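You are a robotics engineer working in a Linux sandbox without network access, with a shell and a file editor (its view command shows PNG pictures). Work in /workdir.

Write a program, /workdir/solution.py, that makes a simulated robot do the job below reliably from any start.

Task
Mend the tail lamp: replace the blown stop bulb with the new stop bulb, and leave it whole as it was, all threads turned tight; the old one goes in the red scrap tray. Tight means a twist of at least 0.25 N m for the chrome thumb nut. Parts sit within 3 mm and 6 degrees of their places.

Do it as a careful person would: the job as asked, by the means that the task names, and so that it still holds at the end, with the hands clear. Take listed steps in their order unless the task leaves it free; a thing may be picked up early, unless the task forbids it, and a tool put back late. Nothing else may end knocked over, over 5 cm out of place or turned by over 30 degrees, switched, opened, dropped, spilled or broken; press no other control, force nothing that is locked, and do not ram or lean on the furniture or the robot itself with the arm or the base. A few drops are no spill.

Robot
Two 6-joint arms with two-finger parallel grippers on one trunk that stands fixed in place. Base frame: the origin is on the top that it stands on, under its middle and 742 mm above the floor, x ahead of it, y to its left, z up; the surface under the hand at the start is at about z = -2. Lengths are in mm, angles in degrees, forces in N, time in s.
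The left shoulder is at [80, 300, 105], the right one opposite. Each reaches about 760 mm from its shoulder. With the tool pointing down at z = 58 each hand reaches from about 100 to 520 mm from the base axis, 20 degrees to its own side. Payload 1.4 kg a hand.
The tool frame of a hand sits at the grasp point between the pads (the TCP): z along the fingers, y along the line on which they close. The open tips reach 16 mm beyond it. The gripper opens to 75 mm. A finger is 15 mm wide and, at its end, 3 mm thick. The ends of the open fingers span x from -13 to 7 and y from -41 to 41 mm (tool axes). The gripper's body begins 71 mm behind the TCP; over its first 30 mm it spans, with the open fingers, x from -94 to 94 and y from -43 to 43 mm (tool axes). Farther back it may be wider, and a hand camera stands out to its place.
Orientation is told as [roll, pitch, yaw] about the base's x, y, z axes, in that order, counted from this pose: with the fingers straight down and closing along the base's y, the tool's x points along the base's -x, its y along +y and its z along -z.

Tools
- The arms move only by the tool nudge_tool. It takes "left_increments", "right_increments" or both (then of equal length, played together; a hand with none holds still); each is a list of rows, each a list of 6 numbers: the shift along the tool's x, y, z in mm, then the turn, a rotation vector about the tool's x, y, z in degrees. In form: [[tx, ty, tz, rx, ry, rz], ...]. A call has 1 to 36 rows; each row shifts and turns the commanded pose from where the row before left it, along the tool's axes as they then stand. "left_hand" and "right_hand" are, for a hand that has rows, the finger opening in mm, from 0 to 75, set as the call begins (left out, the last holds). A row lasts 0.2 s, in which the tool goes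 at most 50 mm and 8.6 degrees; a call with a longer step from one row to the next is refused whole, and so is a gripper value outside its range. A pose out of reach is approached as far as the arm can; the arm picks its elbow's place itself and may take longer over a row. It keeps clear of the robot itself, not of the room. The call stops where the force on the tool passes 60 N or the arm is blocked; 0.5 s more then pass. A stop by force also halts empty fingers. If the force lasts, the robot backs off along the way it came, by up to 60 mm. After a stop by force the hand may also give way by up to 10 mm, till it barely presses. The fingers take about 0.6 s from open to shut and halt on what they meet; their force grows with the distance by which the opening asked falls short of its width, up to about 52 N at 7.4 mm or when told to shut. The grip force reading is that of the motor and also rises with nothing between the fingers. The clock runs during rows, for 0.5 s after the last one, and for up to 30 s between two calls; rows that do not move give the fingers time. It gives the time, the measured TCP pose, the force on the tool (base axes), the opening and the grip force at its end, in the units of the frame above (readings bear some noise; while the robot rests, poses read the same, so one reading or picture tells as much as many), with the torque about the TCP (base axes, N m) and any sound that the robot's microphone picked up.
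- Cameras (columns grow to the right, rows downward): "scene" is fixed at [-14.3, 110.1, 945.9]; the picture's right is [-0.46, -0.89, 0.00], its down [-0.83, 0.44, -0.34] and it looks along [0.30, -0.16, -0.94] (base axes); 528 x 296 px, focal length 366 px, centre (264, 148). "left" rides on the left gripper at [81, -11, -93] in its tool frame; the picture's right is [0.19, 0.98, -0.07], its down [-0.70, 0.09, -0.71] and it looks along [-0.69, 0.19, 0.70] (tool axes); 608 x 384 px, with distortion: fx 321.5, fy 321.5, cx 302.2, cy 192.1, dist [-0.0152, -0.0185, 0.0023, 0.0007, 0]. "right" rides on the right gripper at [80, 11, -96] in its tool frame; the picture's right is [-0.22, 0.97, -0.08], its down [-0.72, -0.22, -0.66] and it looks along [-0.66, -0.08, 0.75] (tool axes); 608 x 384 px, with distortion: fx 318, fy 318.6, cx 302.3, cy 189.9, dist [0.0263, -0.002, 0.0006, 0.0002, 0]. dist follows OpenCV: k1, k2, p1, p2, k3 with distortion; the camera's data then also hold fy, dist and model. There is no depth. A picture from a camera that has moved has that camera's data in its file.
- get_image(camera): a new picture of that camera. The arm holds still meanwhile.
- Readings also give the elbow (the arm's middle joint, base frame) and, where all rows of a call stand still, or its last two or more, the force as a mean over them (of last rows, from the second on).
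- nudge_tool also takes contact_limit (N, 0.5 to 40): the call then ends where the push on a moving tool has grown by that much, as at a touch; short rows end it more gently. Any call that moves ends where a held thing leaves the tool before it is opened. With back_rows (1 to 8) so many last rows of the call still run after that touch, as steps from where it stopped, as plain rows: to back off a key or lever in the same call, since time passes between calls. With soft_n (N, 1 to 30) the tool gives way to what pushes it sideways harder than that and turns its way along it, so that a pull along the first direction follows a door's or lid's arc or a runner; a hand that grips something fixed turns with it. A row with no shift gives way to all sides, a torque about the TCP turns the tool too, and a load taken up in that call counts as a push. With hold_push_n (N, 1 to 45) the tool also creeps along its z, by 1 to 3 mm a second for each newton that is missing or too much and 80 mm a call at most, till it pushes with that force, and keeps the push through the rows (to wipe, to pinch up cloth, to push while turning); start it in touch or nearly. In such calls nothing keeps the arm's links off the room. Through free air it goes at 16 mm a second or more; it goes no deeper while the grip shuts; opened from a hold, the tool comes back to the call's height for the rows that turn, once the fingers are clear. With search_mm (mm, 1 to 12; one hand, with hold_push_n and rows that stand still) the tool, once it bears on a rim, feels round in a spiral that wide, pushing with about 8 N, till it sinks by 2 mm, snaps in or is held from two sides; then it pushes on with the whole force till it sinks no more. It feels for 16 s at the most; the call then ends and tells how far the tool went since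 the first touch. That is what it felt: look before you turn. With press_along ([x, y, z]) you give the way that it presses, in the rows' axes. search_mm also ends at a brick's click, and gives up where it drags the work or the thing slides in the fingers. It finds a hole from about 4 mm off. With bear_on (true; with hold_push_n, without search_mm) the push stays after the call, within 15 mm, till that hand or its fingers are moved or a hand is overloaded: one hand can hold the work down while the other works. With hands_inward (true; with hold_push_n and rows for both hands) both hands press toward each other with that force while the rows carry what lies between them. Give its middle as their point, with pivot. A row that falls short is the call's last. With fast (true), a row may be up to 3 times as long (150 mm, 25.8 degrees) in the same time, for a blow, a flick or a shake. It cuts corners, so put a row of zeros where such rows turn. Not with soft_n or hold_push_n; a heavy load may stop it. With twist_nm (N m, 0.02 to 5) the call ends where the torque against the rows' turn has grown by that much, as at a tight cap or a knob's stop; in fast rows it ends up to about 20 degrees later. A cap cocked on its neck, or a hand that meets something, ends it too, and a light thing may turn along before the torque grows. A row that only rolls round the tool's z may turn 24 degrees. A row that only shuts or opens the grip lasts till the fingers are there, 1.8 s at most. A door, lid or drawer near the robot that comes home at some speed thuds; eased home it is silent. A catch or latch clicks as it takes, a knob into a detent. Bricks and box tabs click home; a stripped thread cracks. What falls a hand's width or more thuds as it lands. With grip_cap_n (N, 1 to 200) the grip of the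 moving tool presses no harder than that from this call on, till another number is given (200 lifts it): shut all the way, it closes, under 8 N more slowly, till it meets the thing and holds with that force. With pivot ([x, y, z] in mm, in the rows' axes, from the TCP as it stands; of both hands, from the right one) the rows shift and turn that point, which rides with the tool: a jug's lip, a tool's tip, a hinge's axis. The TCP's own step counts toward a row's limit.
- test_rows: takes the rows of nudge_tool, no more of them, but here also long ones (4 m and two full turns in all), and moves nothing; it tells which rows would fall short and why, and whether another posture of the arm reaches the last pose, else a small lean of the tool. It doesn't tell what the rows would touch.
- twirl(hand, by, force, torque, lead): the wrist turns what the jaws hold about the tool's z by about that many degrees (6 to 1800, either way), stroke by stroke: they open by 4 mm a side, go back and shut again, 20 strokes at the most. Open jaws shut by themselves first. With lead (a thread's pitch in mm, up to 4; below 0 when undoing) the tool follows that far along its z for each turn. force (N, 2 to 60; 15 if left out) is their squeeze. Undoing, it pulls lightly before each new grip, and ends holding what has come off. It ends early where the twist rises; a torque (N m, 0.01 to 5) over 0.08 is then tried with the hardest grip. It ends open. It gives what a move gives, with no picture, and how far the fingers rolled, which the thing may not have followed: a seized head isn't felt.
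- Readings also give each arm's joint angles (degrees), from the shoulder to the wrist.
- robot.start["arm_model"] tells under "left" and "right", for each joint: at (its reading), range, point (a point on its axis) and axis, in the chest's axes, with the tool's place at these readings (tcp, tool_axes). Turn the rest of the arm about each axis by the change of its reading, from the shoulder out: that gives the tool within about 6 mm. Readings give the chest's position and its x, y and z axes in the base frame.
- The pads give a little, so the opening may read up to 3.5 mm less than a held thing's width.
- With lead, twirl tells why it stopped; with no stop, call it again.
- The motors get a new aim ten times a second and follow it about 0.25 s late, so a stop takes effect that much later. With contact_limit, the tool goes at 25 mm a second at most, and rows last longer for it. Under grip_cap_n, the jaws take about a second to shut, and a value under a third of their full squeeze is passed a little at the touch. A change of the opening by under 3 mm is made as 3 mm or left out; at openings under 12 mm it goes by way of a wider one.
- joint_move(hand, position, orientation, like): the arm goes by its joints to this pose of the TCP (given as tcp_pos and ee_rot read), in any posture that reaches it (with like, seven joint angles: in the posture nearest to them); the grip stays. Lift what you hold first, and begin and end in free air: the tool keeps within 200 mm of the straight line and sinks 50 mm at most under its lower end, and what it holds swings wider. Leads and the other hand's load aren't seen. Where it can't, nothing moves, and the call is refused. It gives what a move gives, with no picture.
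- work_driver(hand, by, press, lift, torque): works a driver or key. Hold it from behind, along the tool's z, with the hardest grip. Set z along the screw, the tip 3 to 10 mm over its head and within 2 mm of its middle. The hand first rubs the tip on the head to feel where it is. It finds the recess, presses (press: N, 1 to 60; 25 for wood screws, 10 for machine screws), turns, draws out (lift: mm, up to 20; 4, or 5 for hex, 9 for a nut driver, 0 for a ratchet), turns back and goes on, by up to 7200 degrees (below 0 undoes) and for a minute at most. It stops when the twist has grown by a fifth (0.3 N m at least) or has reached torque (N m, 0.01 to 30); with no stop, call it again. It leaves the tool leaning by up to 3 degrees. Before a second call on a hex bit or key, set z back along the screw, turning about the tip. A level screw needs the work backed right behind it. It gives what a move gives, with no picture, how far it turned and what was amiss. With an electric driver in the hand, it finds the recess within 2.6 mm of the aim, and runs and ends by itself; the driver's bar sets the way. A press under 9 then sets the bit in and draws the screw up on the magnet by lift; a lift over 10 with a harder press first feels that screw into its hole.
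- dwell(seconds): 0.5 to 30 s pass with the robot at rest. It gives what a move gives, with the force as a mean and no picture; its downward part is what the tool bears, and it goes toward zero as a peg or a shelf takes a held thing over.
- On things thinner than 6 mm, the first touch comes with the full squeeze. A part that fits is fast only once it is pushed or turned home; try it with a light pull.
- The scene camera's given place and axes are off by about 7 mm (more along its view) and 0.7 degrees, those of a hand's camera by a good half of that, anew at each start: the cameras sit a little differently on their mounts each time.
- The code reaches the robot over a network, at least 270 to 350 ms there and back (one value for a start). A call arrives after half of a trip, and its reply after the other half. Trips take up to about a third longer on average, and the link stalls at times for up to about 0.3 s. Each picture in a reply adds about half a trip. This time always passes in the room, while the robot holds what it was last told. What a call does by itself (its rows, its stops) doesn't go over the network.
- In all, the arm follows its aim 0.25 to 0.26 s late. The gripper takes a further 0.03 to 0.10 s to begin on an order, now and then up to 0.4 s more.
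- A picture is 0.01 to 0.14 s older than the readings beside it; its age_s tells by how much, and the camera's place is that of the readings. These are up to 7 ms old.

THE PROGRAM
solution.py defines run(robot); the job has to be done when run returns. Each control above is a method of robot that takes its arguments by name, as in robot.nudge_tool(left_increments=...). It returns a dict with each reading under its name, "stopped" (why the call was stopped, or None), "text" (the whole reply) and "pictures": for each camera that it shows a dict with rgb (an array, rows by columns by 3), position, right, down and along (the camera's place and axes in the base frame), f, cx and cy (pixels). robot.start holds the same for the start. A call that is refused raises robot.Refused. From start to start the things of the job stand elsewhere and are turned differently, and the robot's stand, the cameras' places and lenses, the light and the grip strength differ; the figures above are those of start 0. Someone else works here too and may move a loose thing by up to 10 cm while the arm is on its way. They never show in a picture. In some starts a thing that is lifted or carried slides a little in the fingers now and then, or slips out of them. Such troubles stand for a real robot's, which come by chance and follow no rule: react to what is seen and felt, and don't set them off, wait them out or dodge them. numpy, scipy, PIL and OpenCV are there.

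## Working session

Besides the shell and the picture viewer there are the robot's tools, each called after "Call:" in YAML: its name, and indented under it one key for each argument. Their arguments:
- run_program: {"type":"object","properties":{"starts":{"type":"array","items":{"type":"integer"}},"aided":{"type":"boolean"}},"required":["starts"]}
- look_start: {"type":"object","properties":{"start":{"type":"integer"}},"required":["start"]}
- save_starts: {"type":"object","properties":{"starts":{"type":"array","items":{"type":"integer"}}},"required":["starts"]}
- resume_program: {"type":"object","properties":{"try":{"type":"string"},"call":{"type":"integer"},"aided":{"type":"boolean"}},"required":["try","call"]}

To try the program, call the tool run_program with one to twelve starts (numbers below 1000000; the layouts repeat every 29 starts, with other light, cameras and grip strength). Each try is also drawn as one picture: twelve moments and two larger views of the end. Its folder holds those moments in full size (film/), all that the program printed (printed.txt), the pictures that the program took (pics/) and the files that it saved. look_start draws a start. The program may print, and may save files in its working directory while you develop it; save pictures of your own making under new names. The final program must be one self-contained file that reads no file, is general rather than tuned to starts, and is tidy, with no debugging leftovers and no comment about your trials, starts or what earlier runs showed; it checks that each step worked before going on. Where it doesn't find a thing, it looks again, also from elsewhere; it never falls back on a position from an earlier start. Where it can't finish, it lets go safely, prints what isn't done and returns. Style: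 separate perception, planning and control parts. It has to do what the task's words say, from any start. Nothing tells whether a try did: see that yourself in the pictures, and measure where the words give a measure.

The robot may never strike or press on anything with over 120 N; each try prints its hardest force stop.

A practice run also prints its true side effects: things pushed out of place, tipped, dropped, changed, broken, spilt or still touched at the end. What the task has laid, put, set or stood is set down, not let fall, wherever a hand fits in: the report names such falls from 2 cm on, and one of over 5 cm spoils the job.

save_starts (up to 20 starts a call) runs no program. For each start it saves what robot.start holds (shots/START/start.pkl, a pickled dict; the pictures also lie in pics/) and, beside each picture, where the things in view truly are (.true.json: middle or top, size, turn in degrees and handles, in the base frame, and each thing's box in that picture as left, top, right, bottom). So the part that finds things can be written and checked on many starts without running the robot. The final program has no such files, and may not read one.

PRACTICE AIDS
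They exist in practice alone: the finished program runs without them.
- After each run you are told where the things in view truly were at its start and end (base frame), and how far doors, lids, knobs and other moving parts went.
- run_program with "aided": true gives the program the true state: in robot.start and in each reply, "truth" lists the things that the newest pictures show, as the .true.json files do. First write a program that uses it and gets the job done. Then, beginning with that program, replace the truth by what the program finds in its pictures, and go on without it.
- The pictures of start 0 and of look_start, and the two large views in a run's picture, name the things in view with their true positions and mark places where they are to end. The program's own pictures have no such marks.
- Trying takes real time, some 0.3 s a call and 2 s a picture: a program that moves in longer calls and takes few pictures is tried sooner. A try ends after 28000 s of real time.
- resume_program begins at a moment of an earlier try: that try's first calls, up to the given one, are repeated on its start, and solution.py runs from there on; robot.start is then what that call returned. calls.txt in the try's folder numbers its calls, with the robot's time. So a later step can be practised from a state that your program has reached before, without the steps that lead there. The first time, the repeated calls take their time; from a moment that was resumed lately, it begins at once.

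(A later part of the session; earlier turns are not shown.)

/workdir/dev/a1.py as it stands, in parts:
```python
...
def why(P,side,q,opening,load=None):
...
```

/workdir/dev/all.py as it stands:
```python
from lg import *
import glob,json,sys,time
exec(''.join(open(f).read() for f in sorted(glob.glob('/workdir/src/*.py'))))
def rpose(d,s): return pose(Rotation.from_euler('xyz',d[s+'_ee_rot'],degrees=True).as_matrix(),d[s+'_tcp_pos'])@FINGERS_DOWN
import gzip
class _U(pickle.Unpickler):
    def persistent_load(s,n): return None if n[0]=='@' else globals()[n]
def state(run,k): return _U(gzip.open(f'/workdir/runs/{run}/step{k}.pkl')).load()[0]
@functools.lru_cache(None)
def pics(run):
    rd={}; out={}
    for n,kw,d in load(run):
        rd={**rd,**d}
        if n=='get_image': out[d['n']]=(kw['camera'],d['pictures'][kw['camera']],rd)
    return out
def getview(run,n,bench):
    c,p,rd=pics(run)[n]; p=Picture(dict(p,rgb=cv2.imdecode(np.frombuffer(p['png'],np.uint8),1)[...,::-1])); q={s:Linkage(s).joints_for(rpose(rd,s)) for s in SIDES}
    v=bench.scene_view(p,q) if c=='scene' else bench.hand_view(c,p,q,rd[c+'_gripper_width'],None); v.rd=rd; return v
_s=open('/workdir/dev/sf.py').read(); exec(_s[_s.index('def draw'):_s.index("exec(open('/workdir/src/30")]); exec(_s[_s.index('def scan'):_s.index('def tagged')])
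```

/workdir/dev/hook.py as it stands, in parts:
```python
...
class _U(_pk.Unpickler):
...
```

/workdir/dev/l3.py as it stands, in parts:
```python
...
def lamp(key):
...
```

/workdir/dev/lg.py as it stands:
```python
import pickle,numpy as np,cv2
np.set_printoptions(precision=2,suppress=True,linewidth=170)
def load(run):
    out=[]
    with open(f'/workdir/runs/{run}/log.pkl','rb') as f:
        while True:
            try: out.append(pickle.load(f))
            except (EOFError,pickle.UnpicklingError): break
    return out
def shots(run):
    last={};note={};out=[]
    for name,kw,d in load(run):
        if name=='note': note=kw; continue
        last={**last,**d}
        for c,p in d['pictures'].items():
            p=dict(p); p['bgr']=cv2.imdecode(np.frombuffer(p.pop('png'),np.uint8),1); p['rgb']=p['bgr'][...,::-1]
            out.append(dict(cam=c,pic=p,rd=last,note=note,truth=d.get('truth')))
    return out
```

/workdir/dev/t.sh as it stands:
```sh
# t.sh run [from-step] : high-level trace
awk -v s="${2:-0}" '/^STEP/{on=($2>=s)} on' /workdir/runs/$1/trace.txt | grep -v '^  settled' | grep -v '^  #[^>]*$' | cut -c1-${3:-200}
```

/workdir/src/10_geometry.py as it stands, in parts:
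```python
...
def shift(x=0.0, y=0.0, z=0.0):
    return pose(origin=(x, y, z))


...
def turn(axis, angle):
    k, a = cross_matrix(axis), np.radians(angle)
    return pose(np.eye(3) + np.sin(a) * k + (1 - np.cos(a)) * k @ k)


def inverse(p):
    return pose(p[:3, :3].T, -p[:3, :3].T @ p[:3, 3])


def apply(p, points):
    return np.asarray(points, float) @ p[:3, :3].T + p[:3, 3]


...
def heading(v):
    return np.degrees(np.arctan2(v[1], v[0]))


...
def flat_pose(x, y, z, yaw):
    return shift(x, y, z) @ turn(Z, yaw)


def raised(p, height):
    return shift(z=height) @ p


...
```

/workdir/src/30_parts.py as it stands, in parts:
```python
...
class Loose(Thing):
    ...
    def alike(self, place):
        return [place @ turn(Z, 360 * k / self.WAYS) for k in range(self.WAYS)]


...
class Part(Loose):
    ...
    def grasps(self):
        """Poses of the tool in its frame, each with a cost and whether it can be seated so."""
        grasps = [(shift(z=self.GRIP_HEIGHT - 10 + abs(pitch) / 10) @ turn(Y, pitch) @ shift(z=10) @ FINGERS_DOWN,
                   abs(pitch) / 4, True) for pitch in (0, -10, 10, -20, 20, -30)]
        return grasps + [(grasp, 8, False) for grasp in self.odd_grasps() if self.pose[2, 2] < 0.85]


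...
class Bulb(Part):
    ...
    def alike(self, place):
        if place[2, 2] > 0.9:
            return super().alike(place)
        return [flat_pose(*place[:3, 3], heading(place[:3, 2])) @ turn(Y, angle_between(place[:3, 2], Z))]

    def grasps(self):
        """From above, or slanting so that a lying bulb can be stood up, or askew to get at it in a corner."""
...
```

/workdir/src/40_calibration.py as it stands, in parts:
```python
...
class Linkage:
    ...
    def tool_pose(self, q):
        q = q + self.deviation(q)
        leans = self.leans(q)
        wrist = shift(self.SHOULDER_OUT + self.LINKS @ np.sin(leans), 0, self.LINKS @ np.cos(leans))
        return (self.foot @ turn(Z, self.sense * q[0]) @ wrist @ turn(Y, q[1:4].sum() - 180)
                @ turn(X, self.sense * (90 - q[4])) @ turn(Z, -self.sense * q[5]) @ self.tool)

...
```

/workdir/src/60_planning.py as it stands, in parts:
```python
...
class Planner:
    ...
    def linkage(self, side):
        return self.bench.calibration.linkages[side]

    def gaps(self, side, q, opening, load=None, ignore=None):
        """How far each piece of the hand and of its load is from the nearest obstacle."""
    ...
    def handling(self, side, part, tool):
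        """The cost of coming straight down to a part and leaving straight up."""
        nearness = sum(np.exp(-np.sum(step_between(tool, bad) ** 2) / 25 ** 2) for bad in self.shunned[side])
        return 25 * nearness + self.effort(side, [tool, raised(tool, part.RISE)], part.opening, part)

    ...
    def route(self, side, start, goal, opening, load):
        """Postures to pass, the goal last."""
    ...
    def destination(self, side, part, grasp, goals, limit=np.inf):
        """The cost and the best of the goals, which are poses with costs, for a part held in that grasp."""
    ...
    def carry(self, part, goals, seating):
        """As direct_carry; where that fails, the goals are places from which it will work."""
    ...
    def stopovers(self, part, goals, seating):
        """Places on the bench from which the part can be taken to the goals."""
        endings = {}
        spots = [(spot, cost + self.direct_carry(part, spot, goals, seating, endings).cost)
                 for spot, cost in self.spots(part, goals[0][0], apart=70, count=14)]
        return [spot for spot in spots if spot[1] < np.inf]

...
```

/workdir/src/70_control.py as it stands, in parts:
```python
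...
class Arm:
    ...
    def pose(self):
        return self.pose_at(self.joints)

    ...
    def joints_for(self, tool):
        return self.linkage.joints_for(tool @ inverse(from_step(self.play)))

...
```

View /workdir/runs/022_start122/film.png

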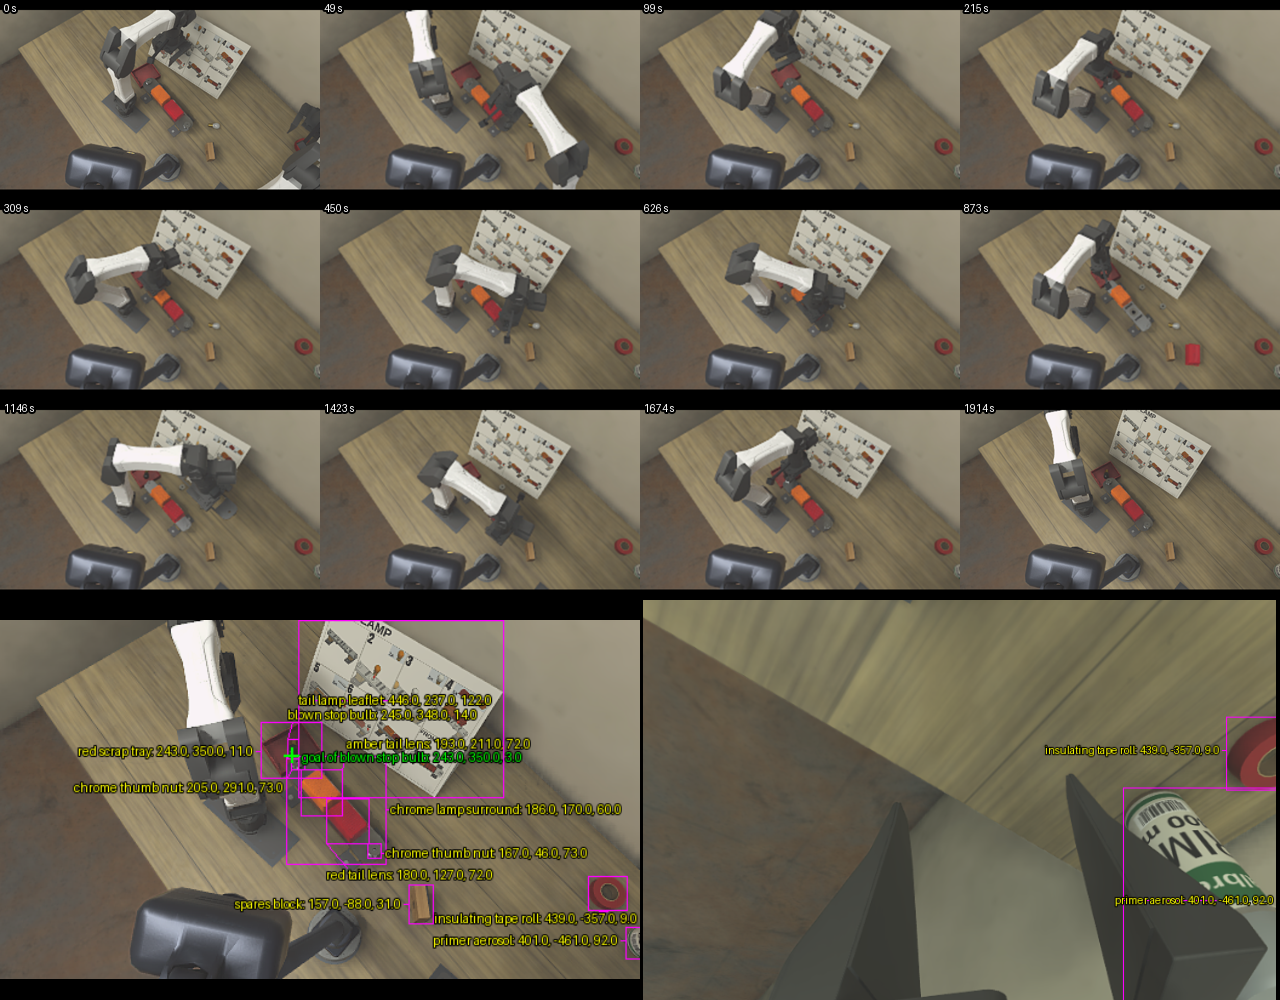

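```bash
cd /workdir && awk '/^STEP 10/{on=1} /#545 /{on=0} on' runs/022_start122/trace.txt | grep -v '^  settled\|^sight\|get_i' | cut -c1-165; echo; awk '/#177 /{on=1} /#192 /{on=0} on' runs/022_start124/trace.txt | grep -v '^  settled\|^sight\|get_i' | cut -c1-165
```

```text
STEP 10 put back the nut at the amber end call 481 t 1462.4 cpu 273
  #482 nudge left=4 left_hand=75.0 t=1467.1 [170.   53.9 180.1] [-4.7  2.5 24.5] [ 0.3 -0.5 -1.3] w 75.0 0.1 
  #483 nudge left=9 left_hand=75.0 t=1469.8 [276.2 199.6  72.8] [ -3.4  -6.5 -20.2] [ 1.4 -0.9  0.7] w 75.0 0.0 
confirm nut at the amber end 484 m0.58 score 0.79 [319.3 197.6   1.4] tilt 0.2 yaw 0.0  ERR [ 0.9 -0.2  0.8] ttilt 0
carry nut at the amber end left 6.3 direct [319.2 197.7  20.9] tilt 0.2 yaw 60.0 0.2 s
  #485 nudge left=12 left_hand=40.72 t=1476.4 [309.4 183.3  53. ] [-0.1  3.4 62.4] [-1.8  0.5  0.2] w 40.9 0.0 
confirm nut at the amber end 486 m0.59/83 score 0.89 [ 3.180e+02  1.989e+02 -2.000e-01] tilt 0.3 yaw 60.0 [-1.3  1.2 -1.5]  ERR [-0.3  1.  -0.7] ttilt 0
  #487 nudge left=3 t=1481.2 [309.2 183.7  51.2] [ 0.4  3.5 62.5] [-1.5  0.6 -0.8] w 40.9 0.0 
  #488 nudge left=3 t=1482.8 [307.6 183.8  49.5] [ 0.9  3.6 62.7] [-2.7  1.   0.4] w 40.9 0.1 
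  #489 nudge contact_limit=10 left=6 t=1484.8 [309.7 183.4  23.5] [ 0.3  3.5 62.7] [-1.2 -1.3  3.7] w 40.9 0.1 
  #490 nudge left=3 t=1486.3 [309.  183.4  22.2] [ 0.3  3.5 62.5] [-2.8 -0.1  5.8] w 40.7 0.0 
  #491 nudge left=2 t=1487.5 [308.2 183.7  21.2] [ 0.4  3.5 62.4] [-2.3 -1.8  5.1] w 40.7 0.1 
  #492 nudge left=2 t=1488.8 [308.2 183.7  21.1] [ 0.4  3.4 62.4] [-4.6 -0.8  6.2] w 40.7 0.1 
  #493 nudge left=2 t=1490.1 [307.1 183.9  20. ] [ 0.9  3.4 62.5] [-3.  -1.   6.2] w 40.7 0.1 
  #494 nudge grip_cap_n=30.0 left=4 left_hand=0.0 t=1492.3 [308.7 183.2  16. ] [ 1.1  3.6 62.7] [-0.3  0.6  1.8] w 25.7 26.4 
  #495 nudge left=11 t=1495.4 [307.4 184.   37.5] [ 2.   3.6 62.9] [-0.5 -0.2 -2.5] w 25.7 26.4 
  #496 nudge left=2 t=1496.8 [307.9 184.5  44. ] [ 1.6  3.6 62.9] [ 0.6 -1.3 -1.4] w 25.7 26.3 
inhand nut at the amber end [(0.64, 77), (0.66, 74)] [ 0.39  0.12 -0.64 -0.02  0.76 -0.  ]  ERR [-0.6  0.2 -0.4] ttilt 1
TROUBLE 497 the nut at the amber end can't be brought to its place as it is held
  #498 nudge left=21 t=1507.2 [306.7 192.3  42.8] [ -2.5  -2.3 -94.9] [-0.1  0.1 -0.4] w 25.7 25.8 
inhand nut at the amber end [(0.63, 75), (0.63, 76)] [ 0.26  0.11 -0.24  0.09 -0.21 -0.  ]  ERR [-0.4  1.3 -1.1] ttilt 1
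hover nut at the amber end [320. 200.   0.] tilt 0.0 yaw -98.4 q [ 30.   7. 116.  58.  87. -65.]
  #500 nudge left=3 t=1512.7 [307.1 188.3  23.7] [ -2.2  -2.2 -95.9] [ 0.1 -0.2  1.4] w 25.7 26.6 
  #501 nudge contact_limit=4 left=12 t=1515.6 [305.7 188.7  13.2] [ -2.4  -2.2 -95.9] [ 0.5 -0.2 -0.5] w 25.7 26.0 >> stopped in row 10 (left hand): the force on the
release nut at the amber end [ 3.198e+02  1.998e+02 -3.000e-01] tilt 0.2 yaw -98.3 vs seat [ 104.33 -104.68  -66.73]
  #502 nudge left=1 left_hand=40.71 t=1516.8 [304.9 189.   13.6] [ -2.5  -1.8 -96.1] [-1.3  1.8 -0.9] w 40.7 0.0 
  #503 nudge left=8 t=1519.3 [305.2 189.5  46.3] [ -2.2  -2.  -96. ] [-0.9  0.9 -1.5] w 40.7 0.1 
confirm nut at the amber end 504 m0.54/84 score 0.83 [3.207e+02 2.003e+02 2.000e-01] tilt 0.1 yaw -98.4 [0.7 0.3 0.2]  ERR [ 0.3  2.3 -0.4] ttilt 0
  #505 nudge left=11 left_hand=75.0 t=1526.2 [276.9 198.8  74.2] [ -3.2  -6.1 -20.8] [ 0.5 -0.7 -0.4] w 74.8 0.1 
confirm nut at the amber end 506 m0.60 score 0.85 [320.2 197.9   1.3] tilt 0.2 yaw 0.0  ERR [-0.2 -0.   0.8] ttilt 0
carry nut at the amber end left 6.3 direct [320.1 197.9  20.8] tilt 0.2 yaw 60.0 0.2 s
  #507 nudge left=12 left_hand=40.7 t=1532.7 [308.7 184.5  52.8] [ 0.5  3.  62.2] [-2.9  0.5 -0.3] w 41.1 0.1 
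confirm nut at the amber end 508 m0.67/85 score 0.88 [ 3.194e+02  1.988e+02 -1.000e-01] tilt 0.2 yaw 60.0 [-0.7  1.  -1.5]  ERR [-0.9  1.  -0.7] ttilt 0
  #509 nudge left=3 t=1537.5 [310.4 184.4  50.2] [ 0.6  3.4 62.6] [-2.   0.2  0. ] w 41.1 0.1 
  #510 nudge contact_limit=10 left=7 t=1539.7 [310.1 183.1  24.6] [ 0.1  3.3 62.4] [ 1.2 -0.4  4.7] w 40.9 0.1 
  #511 nudge left=3 t=1541.2 [310.6 183.6  23.9] [ 0.2  3.2 62.7] [-1.5 -0.3  6.8] w 40.9 0.0 
  #512 nudge left=3 t=1542.6 [310.2 183.8  23.6] [ 0.4  3.3 62.6] [-5.1  0.7  8.9] w 40.7 0.0 
  #513 nudge left=3 t=1544.1 [308.3 183.3  22.1] [ 1.1  3.3 62.5] [-6.3 -0.1  9.3] w 40.7 0.0 
  #514 nudge left=2 t=1545.3 [308.4 183.3  22. ] [ 1.1  3.3 62.5] [-6.4 -2.1 11.7] w 40.7 0.0 
  #515 nudge grip_cap_n=30.0 left=4 left_hand=0.0 t=1547.6 [310.5 183.6  16. ] [ 1.   3.8 62.4] [-2.1  0.7  6.8] w 25.7 26.0 
  #516 nudge left=10 t=1550.5 [312.8 184.9  31.9] [ 1.3  4.  62.5] [-0.3 -0.6 -2.1] w 25.7 25.9 
  #517 nudge left=9 t=1553.2 [312.8 185.1  43.6] [ 1.5  4.  62.7] [-0.9  0.2 -1.6] w 25.7 26.1 
  #518 nudge left=2 t=1554.4 [311.4 184.5  46.6] [ 0.9  3.9 62.5] [ 4.1 -1.2 -0.4] w 25.7 25.9 
inhand nut at the amber end [(0.68, 76), (0.68, 78)] [-0.17  0.17 -0.83 -0.03  0.98 -0.  ]  ERR [-1.4  0.2 -0.8] ttilt 0
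TROUBLE 519 the nut at the amber end can't be brought to its place as it is held
  #520 nudge left=21 t=1563.2 [306.4 190.2  43.6] [ -2.4  -2.4 -95.9] [-1.7  1.2 -1. ] w 25.7 26.5 
inhand nut at the amber end [(0.66, 76), (0.66, 76)] [-0.16  0.07  0.14  0.21  0.41 -0.  ]  ERR [ 0.1  1.  -0.3] ttilt 1
hover nut at the amber end [320. 200.   0.] tilt 0.0 yaw -98.4 q [ 31.   7. 116.  59.  87. -65.]
  #522 nudge left=4 t=1568.5 [307.6 188.   24.2] [ -2.1  -2.8 -96.3] [-0.1  0.5  1.2] w 25.7 26.5 
  #523 nudge contact_limit=4 left=12 t=1571.4 [308.  186.9  13.2] [ -2.2  -2.9 -96.4] [0.4 0.2 0.5] w 25.7 26.3 >> stopped in row 10 (left hand): the force on the to
release nut at the amber end [ 3.220e+02  1.988e+02 -3.000e-01] tilt 0.4 yaw -98.6 vs seat [ 106.48 -105.62  -66.74]
  #524 nudge left=1 left_hand=40.69 t=1572.6 [308.3 186.9  13.4] [ -2.1  -2.9 -96.5] [-0.7 -0.3  0. ] w 40.7 0.1 
  #525 nudge left=8 t=1575.1 [307.2 188.5  46.3] [ -2.2  -3.  -96.4] [ 0.  -0.1 -0.9] w 40.7 0.1 
confirm nut at the amber end 526 m0.60/84 score 0.72 [3.222e+02 1.990e+02 3.000e-01] tilt 0.2 yaw -98.4 [ 2.2 -1.   0.3]  ERR [-0.1  2.1 -0.3] ttilt 0
  #527 nudge left=11 left_hand=75.0 t=1582.0 [278.2 198.7  74.3] [ -3.4  -6.  -21.5] [ 1.  -1.4  0.6] w 74.8 0.1 
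confirm nut at the amber end 528 m0.59 score 0.85 [324.5 196.5   2.6] tilt 0.4 yaw 0.0  ERR [ 2.1 -0.4  2. ] ttilt 0
carry nut at the amber end left 6.1 direct [324.4 196.6  22.1] tilt 0.4 yaw -120.0 0.2 s
  #529 nudge left=14 left_hand=40.69 t=1589.8 [308.9 188.2  51. ] [  -1.5   -2.7 -116.7] [-1.6  1.2  0.2] w 41.1 0.0 
confirm nut at the amber end 530 m0.63/82 score 0.65 [322.4 199.1   0.7] tilt 0.4 yaw -120.0 [-2.1  2.6 -1.9]  ERR [0.1 2.2 0.1] ttilt 0
  #531 nudge left=5 t=1595.0 [308.5 188.1  46.2] [  -2.1   -2.4 -118.3] [-0.5  0.1  1.6] w 41.1 0.1 
  #532 nudge contact_limit=10 left=6 t=1597.1 [309.6 186.7  18.7] [  -1.8   -2.2 -118.2] [-0.5 -0.9  1.7] w 41.1 0.1 
  #533 nudge left=3 t=1598.5 [308.3 187.9  14.7] [  -1.7   -2.1 -117.7] [0.  0.1 0.8] w 41.1 0.0 
  #534 nudge left=3 t=1600.0 [308.4 187.8  14.7] [  -1.7   -2.1 -117.9] [-0.6  0.8  0.2] w 41.1 0.1 
  #535 nudge left=2 t=1601.2 [307.1 188.8  15.3] [  -2.1   -2.3 -117.8] [-1.4  0.4 -0.3] w 41.1 0.1 
  #536 nudge left=3 t=1602.7 [308.5 186.8  17. ] [  -1.8   -2.3 -118.2] [ 0.   1.  -0.4] w 41.1 0.0 
  #537 nudge grip_cap_n=30.0 left=4 left_hand=0.0 t=1605.2 [308.5 186.9  17.5] [  -1.9   -2.3 -118.1] [-1.5  1.6 -0.3] w 25.3 26.5 
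  #538 nudge left=11 t=1609.1 [309.2 188.   48.7] [  -1.9   -2.4 -118.2] [-0.3 -0.6 -2.9] w 0.0 17.1 >> stopped in row 11 (left hand): the held thing left the tool; 
TROUBLE 538 the nut at the amber end slipped out of the fingers
  #539 nudge left=2 left_hand=75.0 t=1610.6 [307.  189.5  71.8] [  -2.9   -2.2 -118.2] [-1.1 -0.2 -0.5] w 75.0 0.1 
  #540 nudge left=14 left_hand=75.0 t=1614.3 [279.  200.   71.8] [ -3.   -5.4 -20.8] [ 2.5 -0.7  0.2] w 75.0 0.0 
confirm nut at the amber end 541 m0.59 score 0.89 [308.5 210.    1.2] tilt 0.1 yaw 0.0  ERR [-0.7  0.2  0.7] ttilt 0
carry nut at the amber end left 6.3 direct [308.5 210.   20.7] tilt 0.1 yaw 60.0 0.2 s
  #542 nudge left=12 left_hand=40.69 t=1630.3 [300.1 195.   52.3] [ 0.7  3.1 61.8] [-1.  -0.2 -0.2] w 41.1 0.0 
confirm nut at the amber end 543 m0.63/83 score 0.89 [307.9 210.5   0. ] tilt 0.3 yaw 60.0 [-0.6  0.5 -1.2]  ERR [-1.3  0.7 -0.5] ttilt 0
  #544 nudge left=2 t=1635.2 [298.9 196.3  49.9] [ 0.9  3.3 62.4] [ 1.7 -0.4  0.7] w 41.1 0.1 

  #177 nudge left=2 t=581.5 [287.4 123.9  66.9] [ 2.6  1.9 73.9] [0.5 0.  0.3] w 74.5 0.0 
  #178 nudge grip_cap_n=40.0 left=4 left_hand=0.0 t=583.7 [287.2 124.1  65.5] [ 2.5  2.  73.8] [ 0.6 -0.2  0.1] w 58.8 33.3 
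  #179 nudge left=14 t=587.3 [287.  125.6 109.2] [ 2.6  2.  73.8] [-1.7  0.6 -2.1] w 32.2 0.0 >> stopped in row 14 (left hand): the held thing left the tool; the com
  #180 nudge left=1 t=588.3 [286.8 124.5 109.1] [ 2.6  1.9 74.1] [-1.2  0.6 -0.3] w 0.0 29.4 
TROUBLE 180 the surround slipped out of the fingers
  #181 nudge left=2 left_hand=75.0 t=590.5 [286.9 124.9 137. ] [ 2.9  1.9 74.1] [-1.   0.6 -1. ] w 75.0 0.1 
  #182 nudge left=24 left_hand=75.0 t=596.1 [291.  173.  133.7] [   4.8   -4.1 -107.9] [ 1.5 -1.4  0.9] w 75.0 0.0 
  #184 nudge left=15 left_hand=75.0 t=601.5 [234.2 134.8 133.9] [-5.2 -3.6 -3.8] [ 1.6 -0.7  1.1] w 75.0 0.1 
  #186 nudge left=10 left_hand=75.0 t=606.1 [260.9  93.6 139.3] [-5.3  3.6 65.8] [ 1.5 -1.2  1.3] w 75.0 0.1 
inseat surround 183 m0.84/232  [-0.48 -1.22  0.67  0.26 -0.16 -0.22]  ERR [-1.1  0.8  0.8] ttilt 0
carry surround left 12.4 direct [279.  118.6  71.9] tilt 0.0 yaw 75.7 2.1 s
  #188 nudge left=3 left_hand=75.0 t=612.5 [285.5 126.  112.2] [ 2.1  1.9 74.1] [-1.5  1.2 -1.5] w 75.0 0.0 
  #190 nudge left=3 t=616.0 [287.4 124.3 113.6] [ 2.3  1.9 74. ] [-2.5  0.7 -0.5] w 75.0 0.0 
  #191 nudge contact_limit=10 left=9 t=618.8 [287.7 123.2  68. ] [ 2.3  2.2 74.3] [ 0.9 -0.4  0.7] w 75.0 0.0 
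```

```bash
cd /workdir && sh dev/t.sh 022_start126 6 170 | awk '/^STEP 7/{exit} 1' | grep -v '^sight'
```

```text
STEP 6 put in the new bulb call 227 t 671.3 cpu 119
confirm new bulb 229 m0.62 score 0.48 [346.6 -65.1  12.2] tilt 81.1 yaw 16.7  ERR [1.1 0.7 0.9] ttilt 80
carry new bulb right 38.2 RELAY [346.6 -65.1  19.2] tilt 0.1 yaw 27.0 4.3 s
confirm new bulb 232 m0.89/13 score 0.0 [346.4 -65.3  12.2] tilt 81.1 yaw 27.0 [-0.2 -0.2  0. ]  ERR [0.8 0.6 0.9] ttilt 80
inhand new bulb [(0.73, 50), (0.72, 48)] [-0.76 -0.1   0.11  0.39  0.1   0.  ]  ERR [1.2 0.7 1.6] ttilt 81
inhand new bulb [(0.63, 90), (0.66, 89)] [-0.7  -0.04 -0.56  0.19  0.46  0.  ]  ERR [1.4 0.6 3.2] ttilt 80
hover new bulb [ 390.  -150.    11.4] tilt 81.0 yaw -73.2 q [19. 22. 96. 61. 93. 90.]
  #249 nudge contact_limit=4 right=11 t=740.2 [ 395.8 -150.3   13.2] [  0.8  -3.2 -72.2] [1.  1.1 0.8] w 21.3 20.4 >> stopped in row 7 (right hand): the force on the tool
  #250 nudge contact_limit=4 right=8 t=742.2 [ 394.7 -152.1   13.3] [  0.4  -2.8 -72.3] [ 1.   1.  -0.6] w 21.3 20.3 >> stopped in row 6 (right hand): the force on the to
  #251 nudge contact_limit=4 right=8 t=744.4 [ 396.7 -152.    13.2] [  0.9  -3.  -72.3] [0.6 0.8 1.7] w 21.3 20.6 >> stopped in row 7 (right hand): the force on the tool 
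release new bulb [ 391.8 -151.4   14.9] tilt 81.0 yaw -71.7 vs seat [120.55 -32.58 -48.56]
confirm new bulb 254 m0.65/88 score 0.89 [ 389.7 -152.1   14.4] tilt 81.0 yaw -73.2 [-0.3 -2.1  3. ]  ERR [1.7 1.2 3.1] ttilt 80
carry new bulb right 37.0 RELAY [ 389.7 -152.1   21.4] tilt 0.0 yaw -74.9 8.0 s
confirm new bulb 256 m0.66/86 score 0.89 [ 389.8 -151.9   14.6] tilt 81.1 yaw -74.9 [0.1 0.2 0.2]  ERR [1.8 1.4 3.3] ttilt 80
inhand new bulb [(0.64, 84), (0.65, 87)] [-0.17 -0.13 -0.72  0.87  0.46 -0.  ]  ERR [1.8 2.2 3.3] ttilt 80
inhand new bulb [(0.66, 88), (0.65, 88)] [-0.18  0.04 -0.1   0.03  0.16  0.  ]  ERR [1.8 1.8 3.4] ttilt 80
hover new bulb [ 390.  -150.    11.4] tilt 81.0 yaw -73.2 q [19. 21. 96. 62. 93. 91.]
  #269 nudge contact_limit=4 right=12 t=785.4 [ 393.7 -149.    13.4] [  0.5  -2.8 -71.6] [-0.5  0.1  0.5] w 21.8 21.0 >> stopped in row 9 (right hand): the force on the t
  #270 nudge contact_limit=4 right=8 t=787.3 [ 393.3 -148.8   13.4] [  0.4  -2.8 -71.6] [0.4 0.1 0.6] w 21.8 20.7 >> stopped in row 6 (right hand): the force on the tool 
  #271 nudge contact_limit=4 right=8 t=789.1 [ 393.2 -148.8   13.3] [  0.4  -2.8 -71.6] [0.  0.2 0.2] w 21.8 20.7 >> stopped in row 5 (right hand): the force on the tool 
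release new bulb [ 389.9 -150.2   15.4] tilt 81.0 yaw -72.6 vs seat [118.57 -31.44 -48.01]
confirm new bulb 274 m0.63/88 score 0.89 [ 399.6 -147.1   14.1] tilt 81.1 yaw -73.2 [9.6 2.9 2.7]  ERR [1.9 0.5 2.8] ttilt 80
carry new bulb right 37.1 RELAY [ 399.6 -147.2   21.1] tilt 0.1 yaw -64.2 6.6 s
confirm new bulb 276 m0.68/86 score 0.89 [ 398.6 -147.3   14.1] tilt 81.2 yaw -64.2 [-1.  -0.1  0.1]  ERR [0.9 0.3 2.9] ttilt 80
inhand new bulb [(0.62, 83), (0.62, 83)] [ 0.14 -0.11 -0.27  0.15 -0.32 -0.  ]  ERR [1.4 0.6 2.2] ttilt 80
inhand new bulb [(0.64, 86), (0.64, 84)] [-0.11 -0.   -0.17  0.19  0.41  0.  ]  ERR [1.6 0.8 3.8] ttilt 80
hover new bulb [ 390.  -150.    11.4] tilt 81.0 yaw -73.2 q [18. 22. 96. 61. 92. 90.]
  #290 nudge contact_limit=4 right=11 t=829.9 [ 394.2 -150.4   14. ] [  1.   -2.7 -72.6] [ 1.3  0.1 -0.1] w 21.8 20.2 >> stopped in row 8 (right hand): the force on the t
  #291 nudge contact_limit=4 right=8 t=831.6 [ 393.9 -150.7   14. ] [  1.   -2.7 -72.7] [ 1.4  0.6 -0.2] w 21.8 20.1 >> stopped in row 4 (right hand): the force on the to
  #292 nudge contact_limit=4 right=8 t=833.4 [ 393.8 -151.    13.9] [  0.8  -2.7 -72.7] [-0.9 -0.7 -0.4] w 21.8 20.3 >> stopped in row 5 (right hand): the force on the to
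release new bulb [ 389.8 -151.4   15.3] tilt 80.8 yaw -73.5 vs seat [118.49 -32.67 -48.07]
confirm new bulb 295 m0.62/85 score 0.89 [ 381.8 -153.5   14.4] tilt 81.0 yaw -73.2 [-8.2 -3.5  3. ]  ERR [1.4 1.  3.1] ttilt 81
carry new bulb right 37.1 RELAY [ 381.8 -153.5   21.4] tilt 0.0 yaw 100.9 7.4 s
confirm new bulb 297 m0.70/73 score 0.79 [ 381.8 -157.3   14.4] tilt 80.9 yaw -79.1 [ 0.  -3.8  0. ]  ERR [ 1.4 -2.8  3.1] ttilt 81
inhand new bulb [(0.71, 54), (0.75, 53)] [ 0.09  0.22  1.34  0.1  -0.62  0.  ]  ERR [ 1.1 -2.6  3.4] ttilt 81
inhand new bulb [(0.73, 52), (0.73, 52)] [-0.22 -0.05  0.21  0.23 -0.27  0.  ]  ERR [ 2.2 -2.5  3. ] ttilt 81
hover new bulb [ 390.  -150.    11.4] tilt 81.0 yaw -73.2 q [ 32.  23.  93.  61.  92. -75.]
  #310 nudge contact_limit=4 right=11 t=877.5 [ 395.4 -142.6   15.6] [ -1.7   0.3 108. ] [-0.8 -0.3  0.5] w 21.1 25.3 >> stopped in row 8 (right hand): the force on the t
  #311 nudge contact_limit=4 right=8 t=879.5 [ 395.  -142.7   15.7] [ -1.6   0.2 108. ] [ 0.  -0.5  0.1] w 21.1 25.3 >> stopped in row 6 (right hand): the force on the to
  #312 nudge contact_limit=4 right=8 t=881.7 [ 394.3 -142.5   15.7] [ -1.4   0.2 108.1] [-1.3 -0.1  0.2] w 21.1 24.9 >> stopped in row 7 (right hand): the force on the to
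release new bulb [ 389.  -149.4   15. ] tilt 81.0 yaw -74.2 vs seat [117.69 -30.69 -48.33]
confirm new bulb 315 m0.73/77 score 0.73 [ 388.7 -149.3   14.4] tilt 80.9 yaw -73.2 [-1.3  0.7  3. ]  ERR [ 2.5 -2.1  3. ] ttilt 81
carry new bulb right 17.4 direct [ 389.5 -151.9   20.8] tilt 22.9 yaw -73.2 0.1 s
confirm new bulb 318 m0.67/77 score 0.88 [ 388.3 -148.2   12.7] tilt 80.9 yaw -73.2 [-0.5  1.2 -1.7]  ERR [ 2.1 -0.9  1.3] ttilt 81
inhand new bulb [(0.61, 96), (0.63, 94)] [-0.14 -0.45 -0.92 -0.74  0.43 -0.  ]  ERR [ 2.1 -0.8  0.8] ttilt 80
inhand new bulb [(0.59, 91), (0.6, 91)] [ 0.29 -0.2  -0.14  0.07 -0.48  0.  ]  ERR [0.5 1.7 1.5] ttilt 1
hover new bulb [ 271.3 -118.9   63.6] tilt 0.0 yaw 91.8 q [ 17. -14. 133.  38.  37. -64.]
inhand new bulb [(0.61, 85), (0.6, 87)] [ 0.54  0.18 -0.03 -1.21 -0.13 -0.  ]  ERR [0.8 1.2 1.7] ttilt 0
dip 3 calls [ 1.14  0.78 14.55  1.6   0.  ] [-1.5 -0.1 -0.2]
rub 1 calls [1.53 0.37 8.95 2.14 0.  ] [ 1.4  0.8 -0.3]
ease at [1.8  1.33 2.78 0.82 0.  ] [0.6 0.  2.8]
release new bulb [ 273.5 -117.8   66.4] tilt 0.9 yaw 91.5 vs seat [2.17 0.97 2.99]
inseat new bulb 348 m0.62/73  [ 1.5   0.16  2.31 -1.11  2.21 -0.  ]  ERR [-0.3 -1.   1.1] ttilt 0
carry new bulb right 5.8 direct [ 271.3 -118.8   71.2] tilt 0.0 yaw -58.2 0.3 s
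  #360 nudge right=4 t=981.2 [ 274.9 -115.1   56.2] [  1.9  -1.  -57.4] [ 0.1 -6.2 34.7] w 21.1 39.6 >> heard: snap
bear_down 6 calls [-0.67  1.1   0.71  0.96  0.  ] [-3.4 -4.   0.2]
  tug False
release new bulb [ 270.7 -117.7   64. ] tilt 0.7 yaw -57.7 vs seat [-0.59  1.11  0.61]
inseat new bulb 366 m0.56/42  [-0.04 -0.01  0.14  1.31 -0.48  0.  ]  ERR [0.2 0.  0.9] ttilt 0
```

```bash
cd /workdir && cat dev/a1.py | head -20; cat > dev/h4.py <<'E'
from all import *
j=state('022_start122',10); P=j.planner; b=j.bench; n=b.lamp.nuts[1]
L=load('022_start122'); T={t['name']:t for t in L[0][2]['truth']}
print(T['tail lamp leaflet']); print(T['chrome lamp surround']); print(b.lamp.housing.pose.round(2)); print(b.clutter.leaflet.solids[0].round(2))
goals=[(p,0.) for p in n.alike(n.seat)]
n.pose=flat_pose(318,198.9,0,60); c=P.carry(n,goals,True); print(c.cost,heading(c.start[:3,0]))
lk=P.linkage('left'); n.in_hand=inverse(c.grasp)
q0=lk.joints_for(raised(n.pose,30)@c.grasp); print(q0.round(),P.gaps('left',q0,26,n).min(), P.gaps('left',lk.joints_for(n.pose@c.grasp),40,None,n).min())
for g,_ in goals:
    e=P.handling('left',n,g@c.grasp); q=lk.joints_for(raised(g,30)@c.grasp)
    try: r=len(P.route('left',q0,q,26,n))
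    except NoWay: r=None
    print(round(heading(g[:3,0])),e,q.round(),r)
E
python3 dev/h4.py
```

```text
from all import *
np.set_printoptions(suppress=True,precision=1,linewidth=200)
def why(P,side,q,opening,load=None):
    self=P; balls=hand_balls(side,round(opening))
    if load: balls=np.vstack([balls,np.pad(apply(load.in_hand,load.cloud()),((0,0),(0,1)))])
    pts=apply(P.linkage(side).tool_pose(q),balls[:,:3]); idle=P.linkage(SIDES[side=='right'])
    G={'floor':pts[:,2]+4,'clutter':P.bench.clutter.distance(pts)+1}
    for n,r in zip(['col','upper'],P.linkage(side).rods(q)[:2]): G[n]=distance_to_rod(pts,*r)-3
    for i,r in enumerate(P.bench.mast()): G[f'mast{i}']=distance_to_rod(pts,*r)-3
    for t in P.bench.things(): G[t.name]=t.distance(pts)
    n=min(G,key=lambda k:(G[k]-balls[:,3]).min()); i=(G[n]-balls[:,3]).argmin(); return n,round((G[n]-balls[:,3]).min(),1),balls[i],pts[i]
if __name__=='__main__':
    j=state('018_start2',6); P=j.planner; b=j.bench.lamp.new_bulb
    v=getview('018_start2',257,j.bench); goals=[(p,0.) for p in b.alike(b.seat)]
    c=P.carry(b,goals,True); q=P.linkage('left').joints_for(raised(c.start@c.grasp,b.RISE)); print(v.joints,q)
    for x in np.linspace(v.joints,q,8): print(why(P,'left',x,75))
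    for h in (30,65,110): print(P.lifted('left',v.joints,h),P.lifted('left',q,h),why(P,'left',P.lifted('left',q,h),75))
    j=state('018_start1',4); P=j.planner; b=j.bench.lamp.lens; v=getview('018_start1',223,j.bench); sp=j.spots_for(b); c=P.carry(b,sp,False); b.in_hand=inverse(c.grasp); b.seated=False
    g=P.destination('left',b,c.grasp,sp)[1];q=P.linkage('left').joints_for(raised(g@c.grasp,b.RISE)); print(v.joints,q,g[:3,3])
    for x in np.linspace(v.joints,q,8): print(why(P,'left',x,45,b))
{'name': 'tail lamp leaflet', 'centre': [442.0, 236.0, 122.0], 'size': [391.0, 179.0, 247.0], 'yaw': -85.0, 'tilt': 0, 'foot_top_z': [-1.0, 246.0]}
{'name': 'chrome lamp surround', 'centre': [186.0, 169.0, 60.0], 'size': [280.0, 62.0, 10.0], 'yaw': -99.0, 'tilt': 0, 'foot_top_z': [56.0, 65.0]}
[[ -0.15   0.99   0.   197.44]
 [ -0.99  -0.15   0.   181.97]
 [  0.     0.     1.     0.  ]
 [  0.     0.     0.     1.  ]]
[[  -0.81   -0.09    0.58  322.38]
 [   0.1    -0.99    0.     25.47]
 [   0.      0.     -1.      0.  ]
 [  -0.1     0.99    0.   -344.02]
 [   0.99    0.1     0.   -596.17]]
6.65015319873418 59.99999999999999
[ 14.   6. 116.  59.  87.  76.] 28.901549203175637 7.499860921061536
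-98 6.742629279914255 [ 18. -26. 127.  81.  87. -78.] 2
-68 5.792671878994504 [ 14. -21. 124.  79.  87. -52.] 2
-38 5.084926343864325 [  9. -17. 122.  78.  87. -27.] 2
-8 4.688813514538834 [  3. -16. 121.  77.  87.  -4.] 2
22 4.978739520539294 [ -4. -17. 121.  78.  87.  20.] 2
52 5.476769885536439 [-10. -19. 123.  78.  87.  44.] 2
82 6.097519115791186 [-14. -24. 126.  80.  87.  70.] 1
112 7.735838942418826 [-15. -29. 129.  82.  87.  99.] 2
142 inf [-11. -34. 131.  85.  87. 133.] 2
172 inf [ -1. -37. 132.  87.  88. 173.] 2
-158 inf [  10.  -35.  131.   86.   88. -146.] 2
-128 9.53446540839559 [  17.  -31.  130.   84.   88. -109.] 2
```

```bash
cd /workdir && cat > dev/h4.py <<'E'
from a1 import *
j=state('022_start122',10); P=j.planner; b=j.bench; n=b.lamp.nuts[1]
goals=[(p,0.) for p in n.alike(n.seat)]
n.pose=flat_pose(318,198.9,0,60); c=P.carry(n,goals,True)
lk=P.linkage('left'); n.in_hand=inverse(c.grasp)
q0=getview('022_start122',497,b).joints; print(q0,lk.tool_pose(q0)[:3,3])
for dz in (0,2,4):
  n.in_hand=inverse(shift(z=-dz)@c.grasp); g=goals[3][0]; q=lk.joints_for(raised(g,30)@inverse(n.in_hand))
  print(dz,P.handling('left',n,g@inverse(n.in_hand)),why(P,'left',lk.joints_for(g@inverse(n.in_hand)),n.opening))
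for run in sorted(glob.glob('/workdir/runs/02[02]_*')):
    run=run.split('/')[-1]; j=state(run,1); L=load(run); T={t['name']:t for t in L[0][2]['truth']}
    from all import _U
    G=_U(gzip.open(f'/workdir/runs/{run}/step1.pkl')).load()[3]; t=T['tail lamp leaflet']; F=G@flat_pose(*t['centre'][:2],0,t['yaw']+90)
    c=apply(F,[[-t['size'][1]/2,s*t['size'][0]/2,0] for s in (-1,1)]); S=j.bench.clutter.leaflet.solids
    if not S: print(run,'none'); continue
    S=S[0]; back=S[S[:,0].argmax()]; sides=S[[S[:,1].argmin(),S[:,1].argmax()]]
    print(run,t['size'],'foot err',-(c@back[:3]+back[3]+200),'sides',(c*sides[:,:3]).sum(1)+sides[:,3])
E
python3 dev/h4.py
```

```text
[ 14.    6.8 116.9  58.6  86.9  76.8] [317.2 198.9  43.7]
0 4.688813514538834 ('surround', np.float64(3.5), array([ -4. , -20.5,  16. ,   0. ]), array([216.5, 283.7,  70. ]))
2 5.286912097561398 ('surround', np.float64(1.5), array([ -4. , -20.5,  16. ,   0. ]), array([216.5, 283.7,  68. ]))
4 inf ('surround', np.float64(-0.5), array([ -4. , -20.5,  16. ,   0. ]), array([216.5, 283.7,  66. ]))
020_start116 [452.0, 207.0, 286.0] foot err [4.  4.2] sides [47.8 19. ]
020_start117 [416.0, 191.0, 263.0] foot err [9.5 4.1] sides [10.3 30.8]
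020_start118 [415.0, 190.0, 262.0] foot err [ 2.8 10.8] sides [10.7 55. ]
020_start120 [398.0, 183.0, 252.0] foot err [11.9 -4.5] sides [63.2 65.8]
022_start121 [434.0, 199.0, 274.0] foot err [4.6 4. ] sides [ 20.7 139.9]
022_start122 [391.0, 179.0, 247.0] foot err [10.9  7. ] sides [17.9 54.5]
022_start123 [416.0, 191.0, 263.0] foot err [ 4.4 10. ] sides [27.2 64.3]
022_start124 [393.0, 180.0, 248.0] foot err [4.4 0. ] sides [14.5 67.6]
022_start125 [402.0, 184.0, 254.0] foot err [-1.2  7.2] sides [52.2 44.1]
022_start126 [432.0, 198.0, 273.0] foot err [3.9 7.4] sides [15.1 69.1]
```

```bash
cd /workdir && cat > dev/h4.py <<'E'
from a1 import *
j=state('022_start126',6); P=j.planner; b=j.bench; n=b.lamp.new_bulb
goals=[(p,0.) for p in n.alike(n.seat)]
for x,y,z,yaw in ((390,-150,11.4,-73.2),(389.7,-152.1,14.4,-74.9),(399.6,-147,14,-64),(381.8,-153.5,14,-79)):
    place=flat_pose(x,y,z,yaw)@turn(Y,81); n.pose=None
    for g,own,s in n.grasps():
        if s and own>=12:
            t=place@g; lk=P.linkage('right'); q=lk.joints_for(t); print(x,round(own,2),round(P.handling('right',n,t),1),q,why(P,'right',q,n.opening),round(P.destination('right',n,g,goals)[0],1))
n.pose=flat_pose(346,-65,12,27)@turn(Y,81)
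for s,c in sorted(P.stopovers(n,goals,True),key=lambda s:s[1])[:12]: print(s[:2,3],round(heading(s[:3,2])),round(c,1))
E
python3 dev/h4.py
```

```text
390 12.25 inf [  5.1  32.6 101.6  52.9  60.2  75.2] ('clutter', np.float64(-2.7), array([-96.,  42., -56.,   0.]), array([ 463.4, -247.8,   12. ])) 2.2
390 12.0 3.8 [  6.8  30.4 102.1  52.2  64.8  77.8] ('red lens', np.float64(0.1), array([-96., -42., -56.,   0.]), array([ 382.8, -271.6,   22. ])) 2.2
390 12.25 3.4 [  8.6  28.5 102.5  51.8  69.6  80.3] ('red lens', np.float64(0.8), array([-96., -42., -56.,   0.]), array([ 382.4, -270.3,   31.9])) 2.1
389.7 12.25 inf [  4.6  31.2 103.   52.   60.   76.7] ('red lens', np.float64(-4.2), array([-96., -42., -56.,   0.]), array([ 379.1, -273.9,   15. ])) 2.2
389.7 12.0 inf [  6.3  29.1 103.3  51.6  64.7  79.3] ('red lens', np.float64(-3.9), array([-96., -42., -56.,   0.]), array([ 378.9, -273.4,   25. ])) 2.2
389.7 12.25 inf [  8.2  27.4 103.5  51.4  69.5  81.7] ('red lens', np.float64(-1.7), array([-96., -42., -56.,   0.]), array([ 378.6, -272.1,   34.9])) 2.1
399.6 12.25 inf [ 6.2 39.4 89.5 62.9 61.6 65.9] ('clutter', np.float64(-4.0), array([-72.,  21., -93.,  22.]), array([ 468.8, -241. ,   58.7])) 2.2
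399.6 12.0 inf [ 7.7 36.8 91.  61.1 65.9 68.7] ('clutter', np.float64(-4.0), array([-94.,  42., -56.,   0.]), array([ 486.7, -229.8,   25.5])) 2.2
399.6 12.25 inf [ 9.4 34.5 92.3 59.5 70.4 71.2] ('clutter', np.float64(-4.0), array([-96.,  42., -56.,   0.]), array([ 486.9, -230.1,   34.5])) 2.1
381.8 12.25 inf [  4.3  27.5 109.   47.3  59.6  81.1] ('red lens', np.float64(-6.8), array([-96., -42., -56.,   0.]), array([ 362.5, -274.2,   14.6])) 2.2
381.8 12.0 inf [  6.1  25.6 109.   47.5  64.4  83.6] ('red lens', np.float64(-6.3), array([-96., -42., -56.,   0.]), array([ 362.4, -273.8,   24.6])) 2.2
381.8 12.25 inf [  8.   24.  108.7  47.9  69.3  86. ] ('red lens', np.float64(-2.1), array([-96., -42., -56.,   0.]), array([ 362.1, -272.4,   34.5])) 2.1
[ 390. -150.] -73 20.8
[ 270. -340.] 107 21.9
[ 270. -340.] 77 22.1
[ 270. -360.] -103 22.5
[ 270. -360.] -73 23.0
[ 400. -220.] 107 23.1
[250. 130.] -133 23.2
[ 270. -350.] -43 23.3
[240. 130.] -163 23.4
[250. 150.] 77 23.5
[ 320. -410.] -133 23.5
[110. 100.] -13 23.8
```

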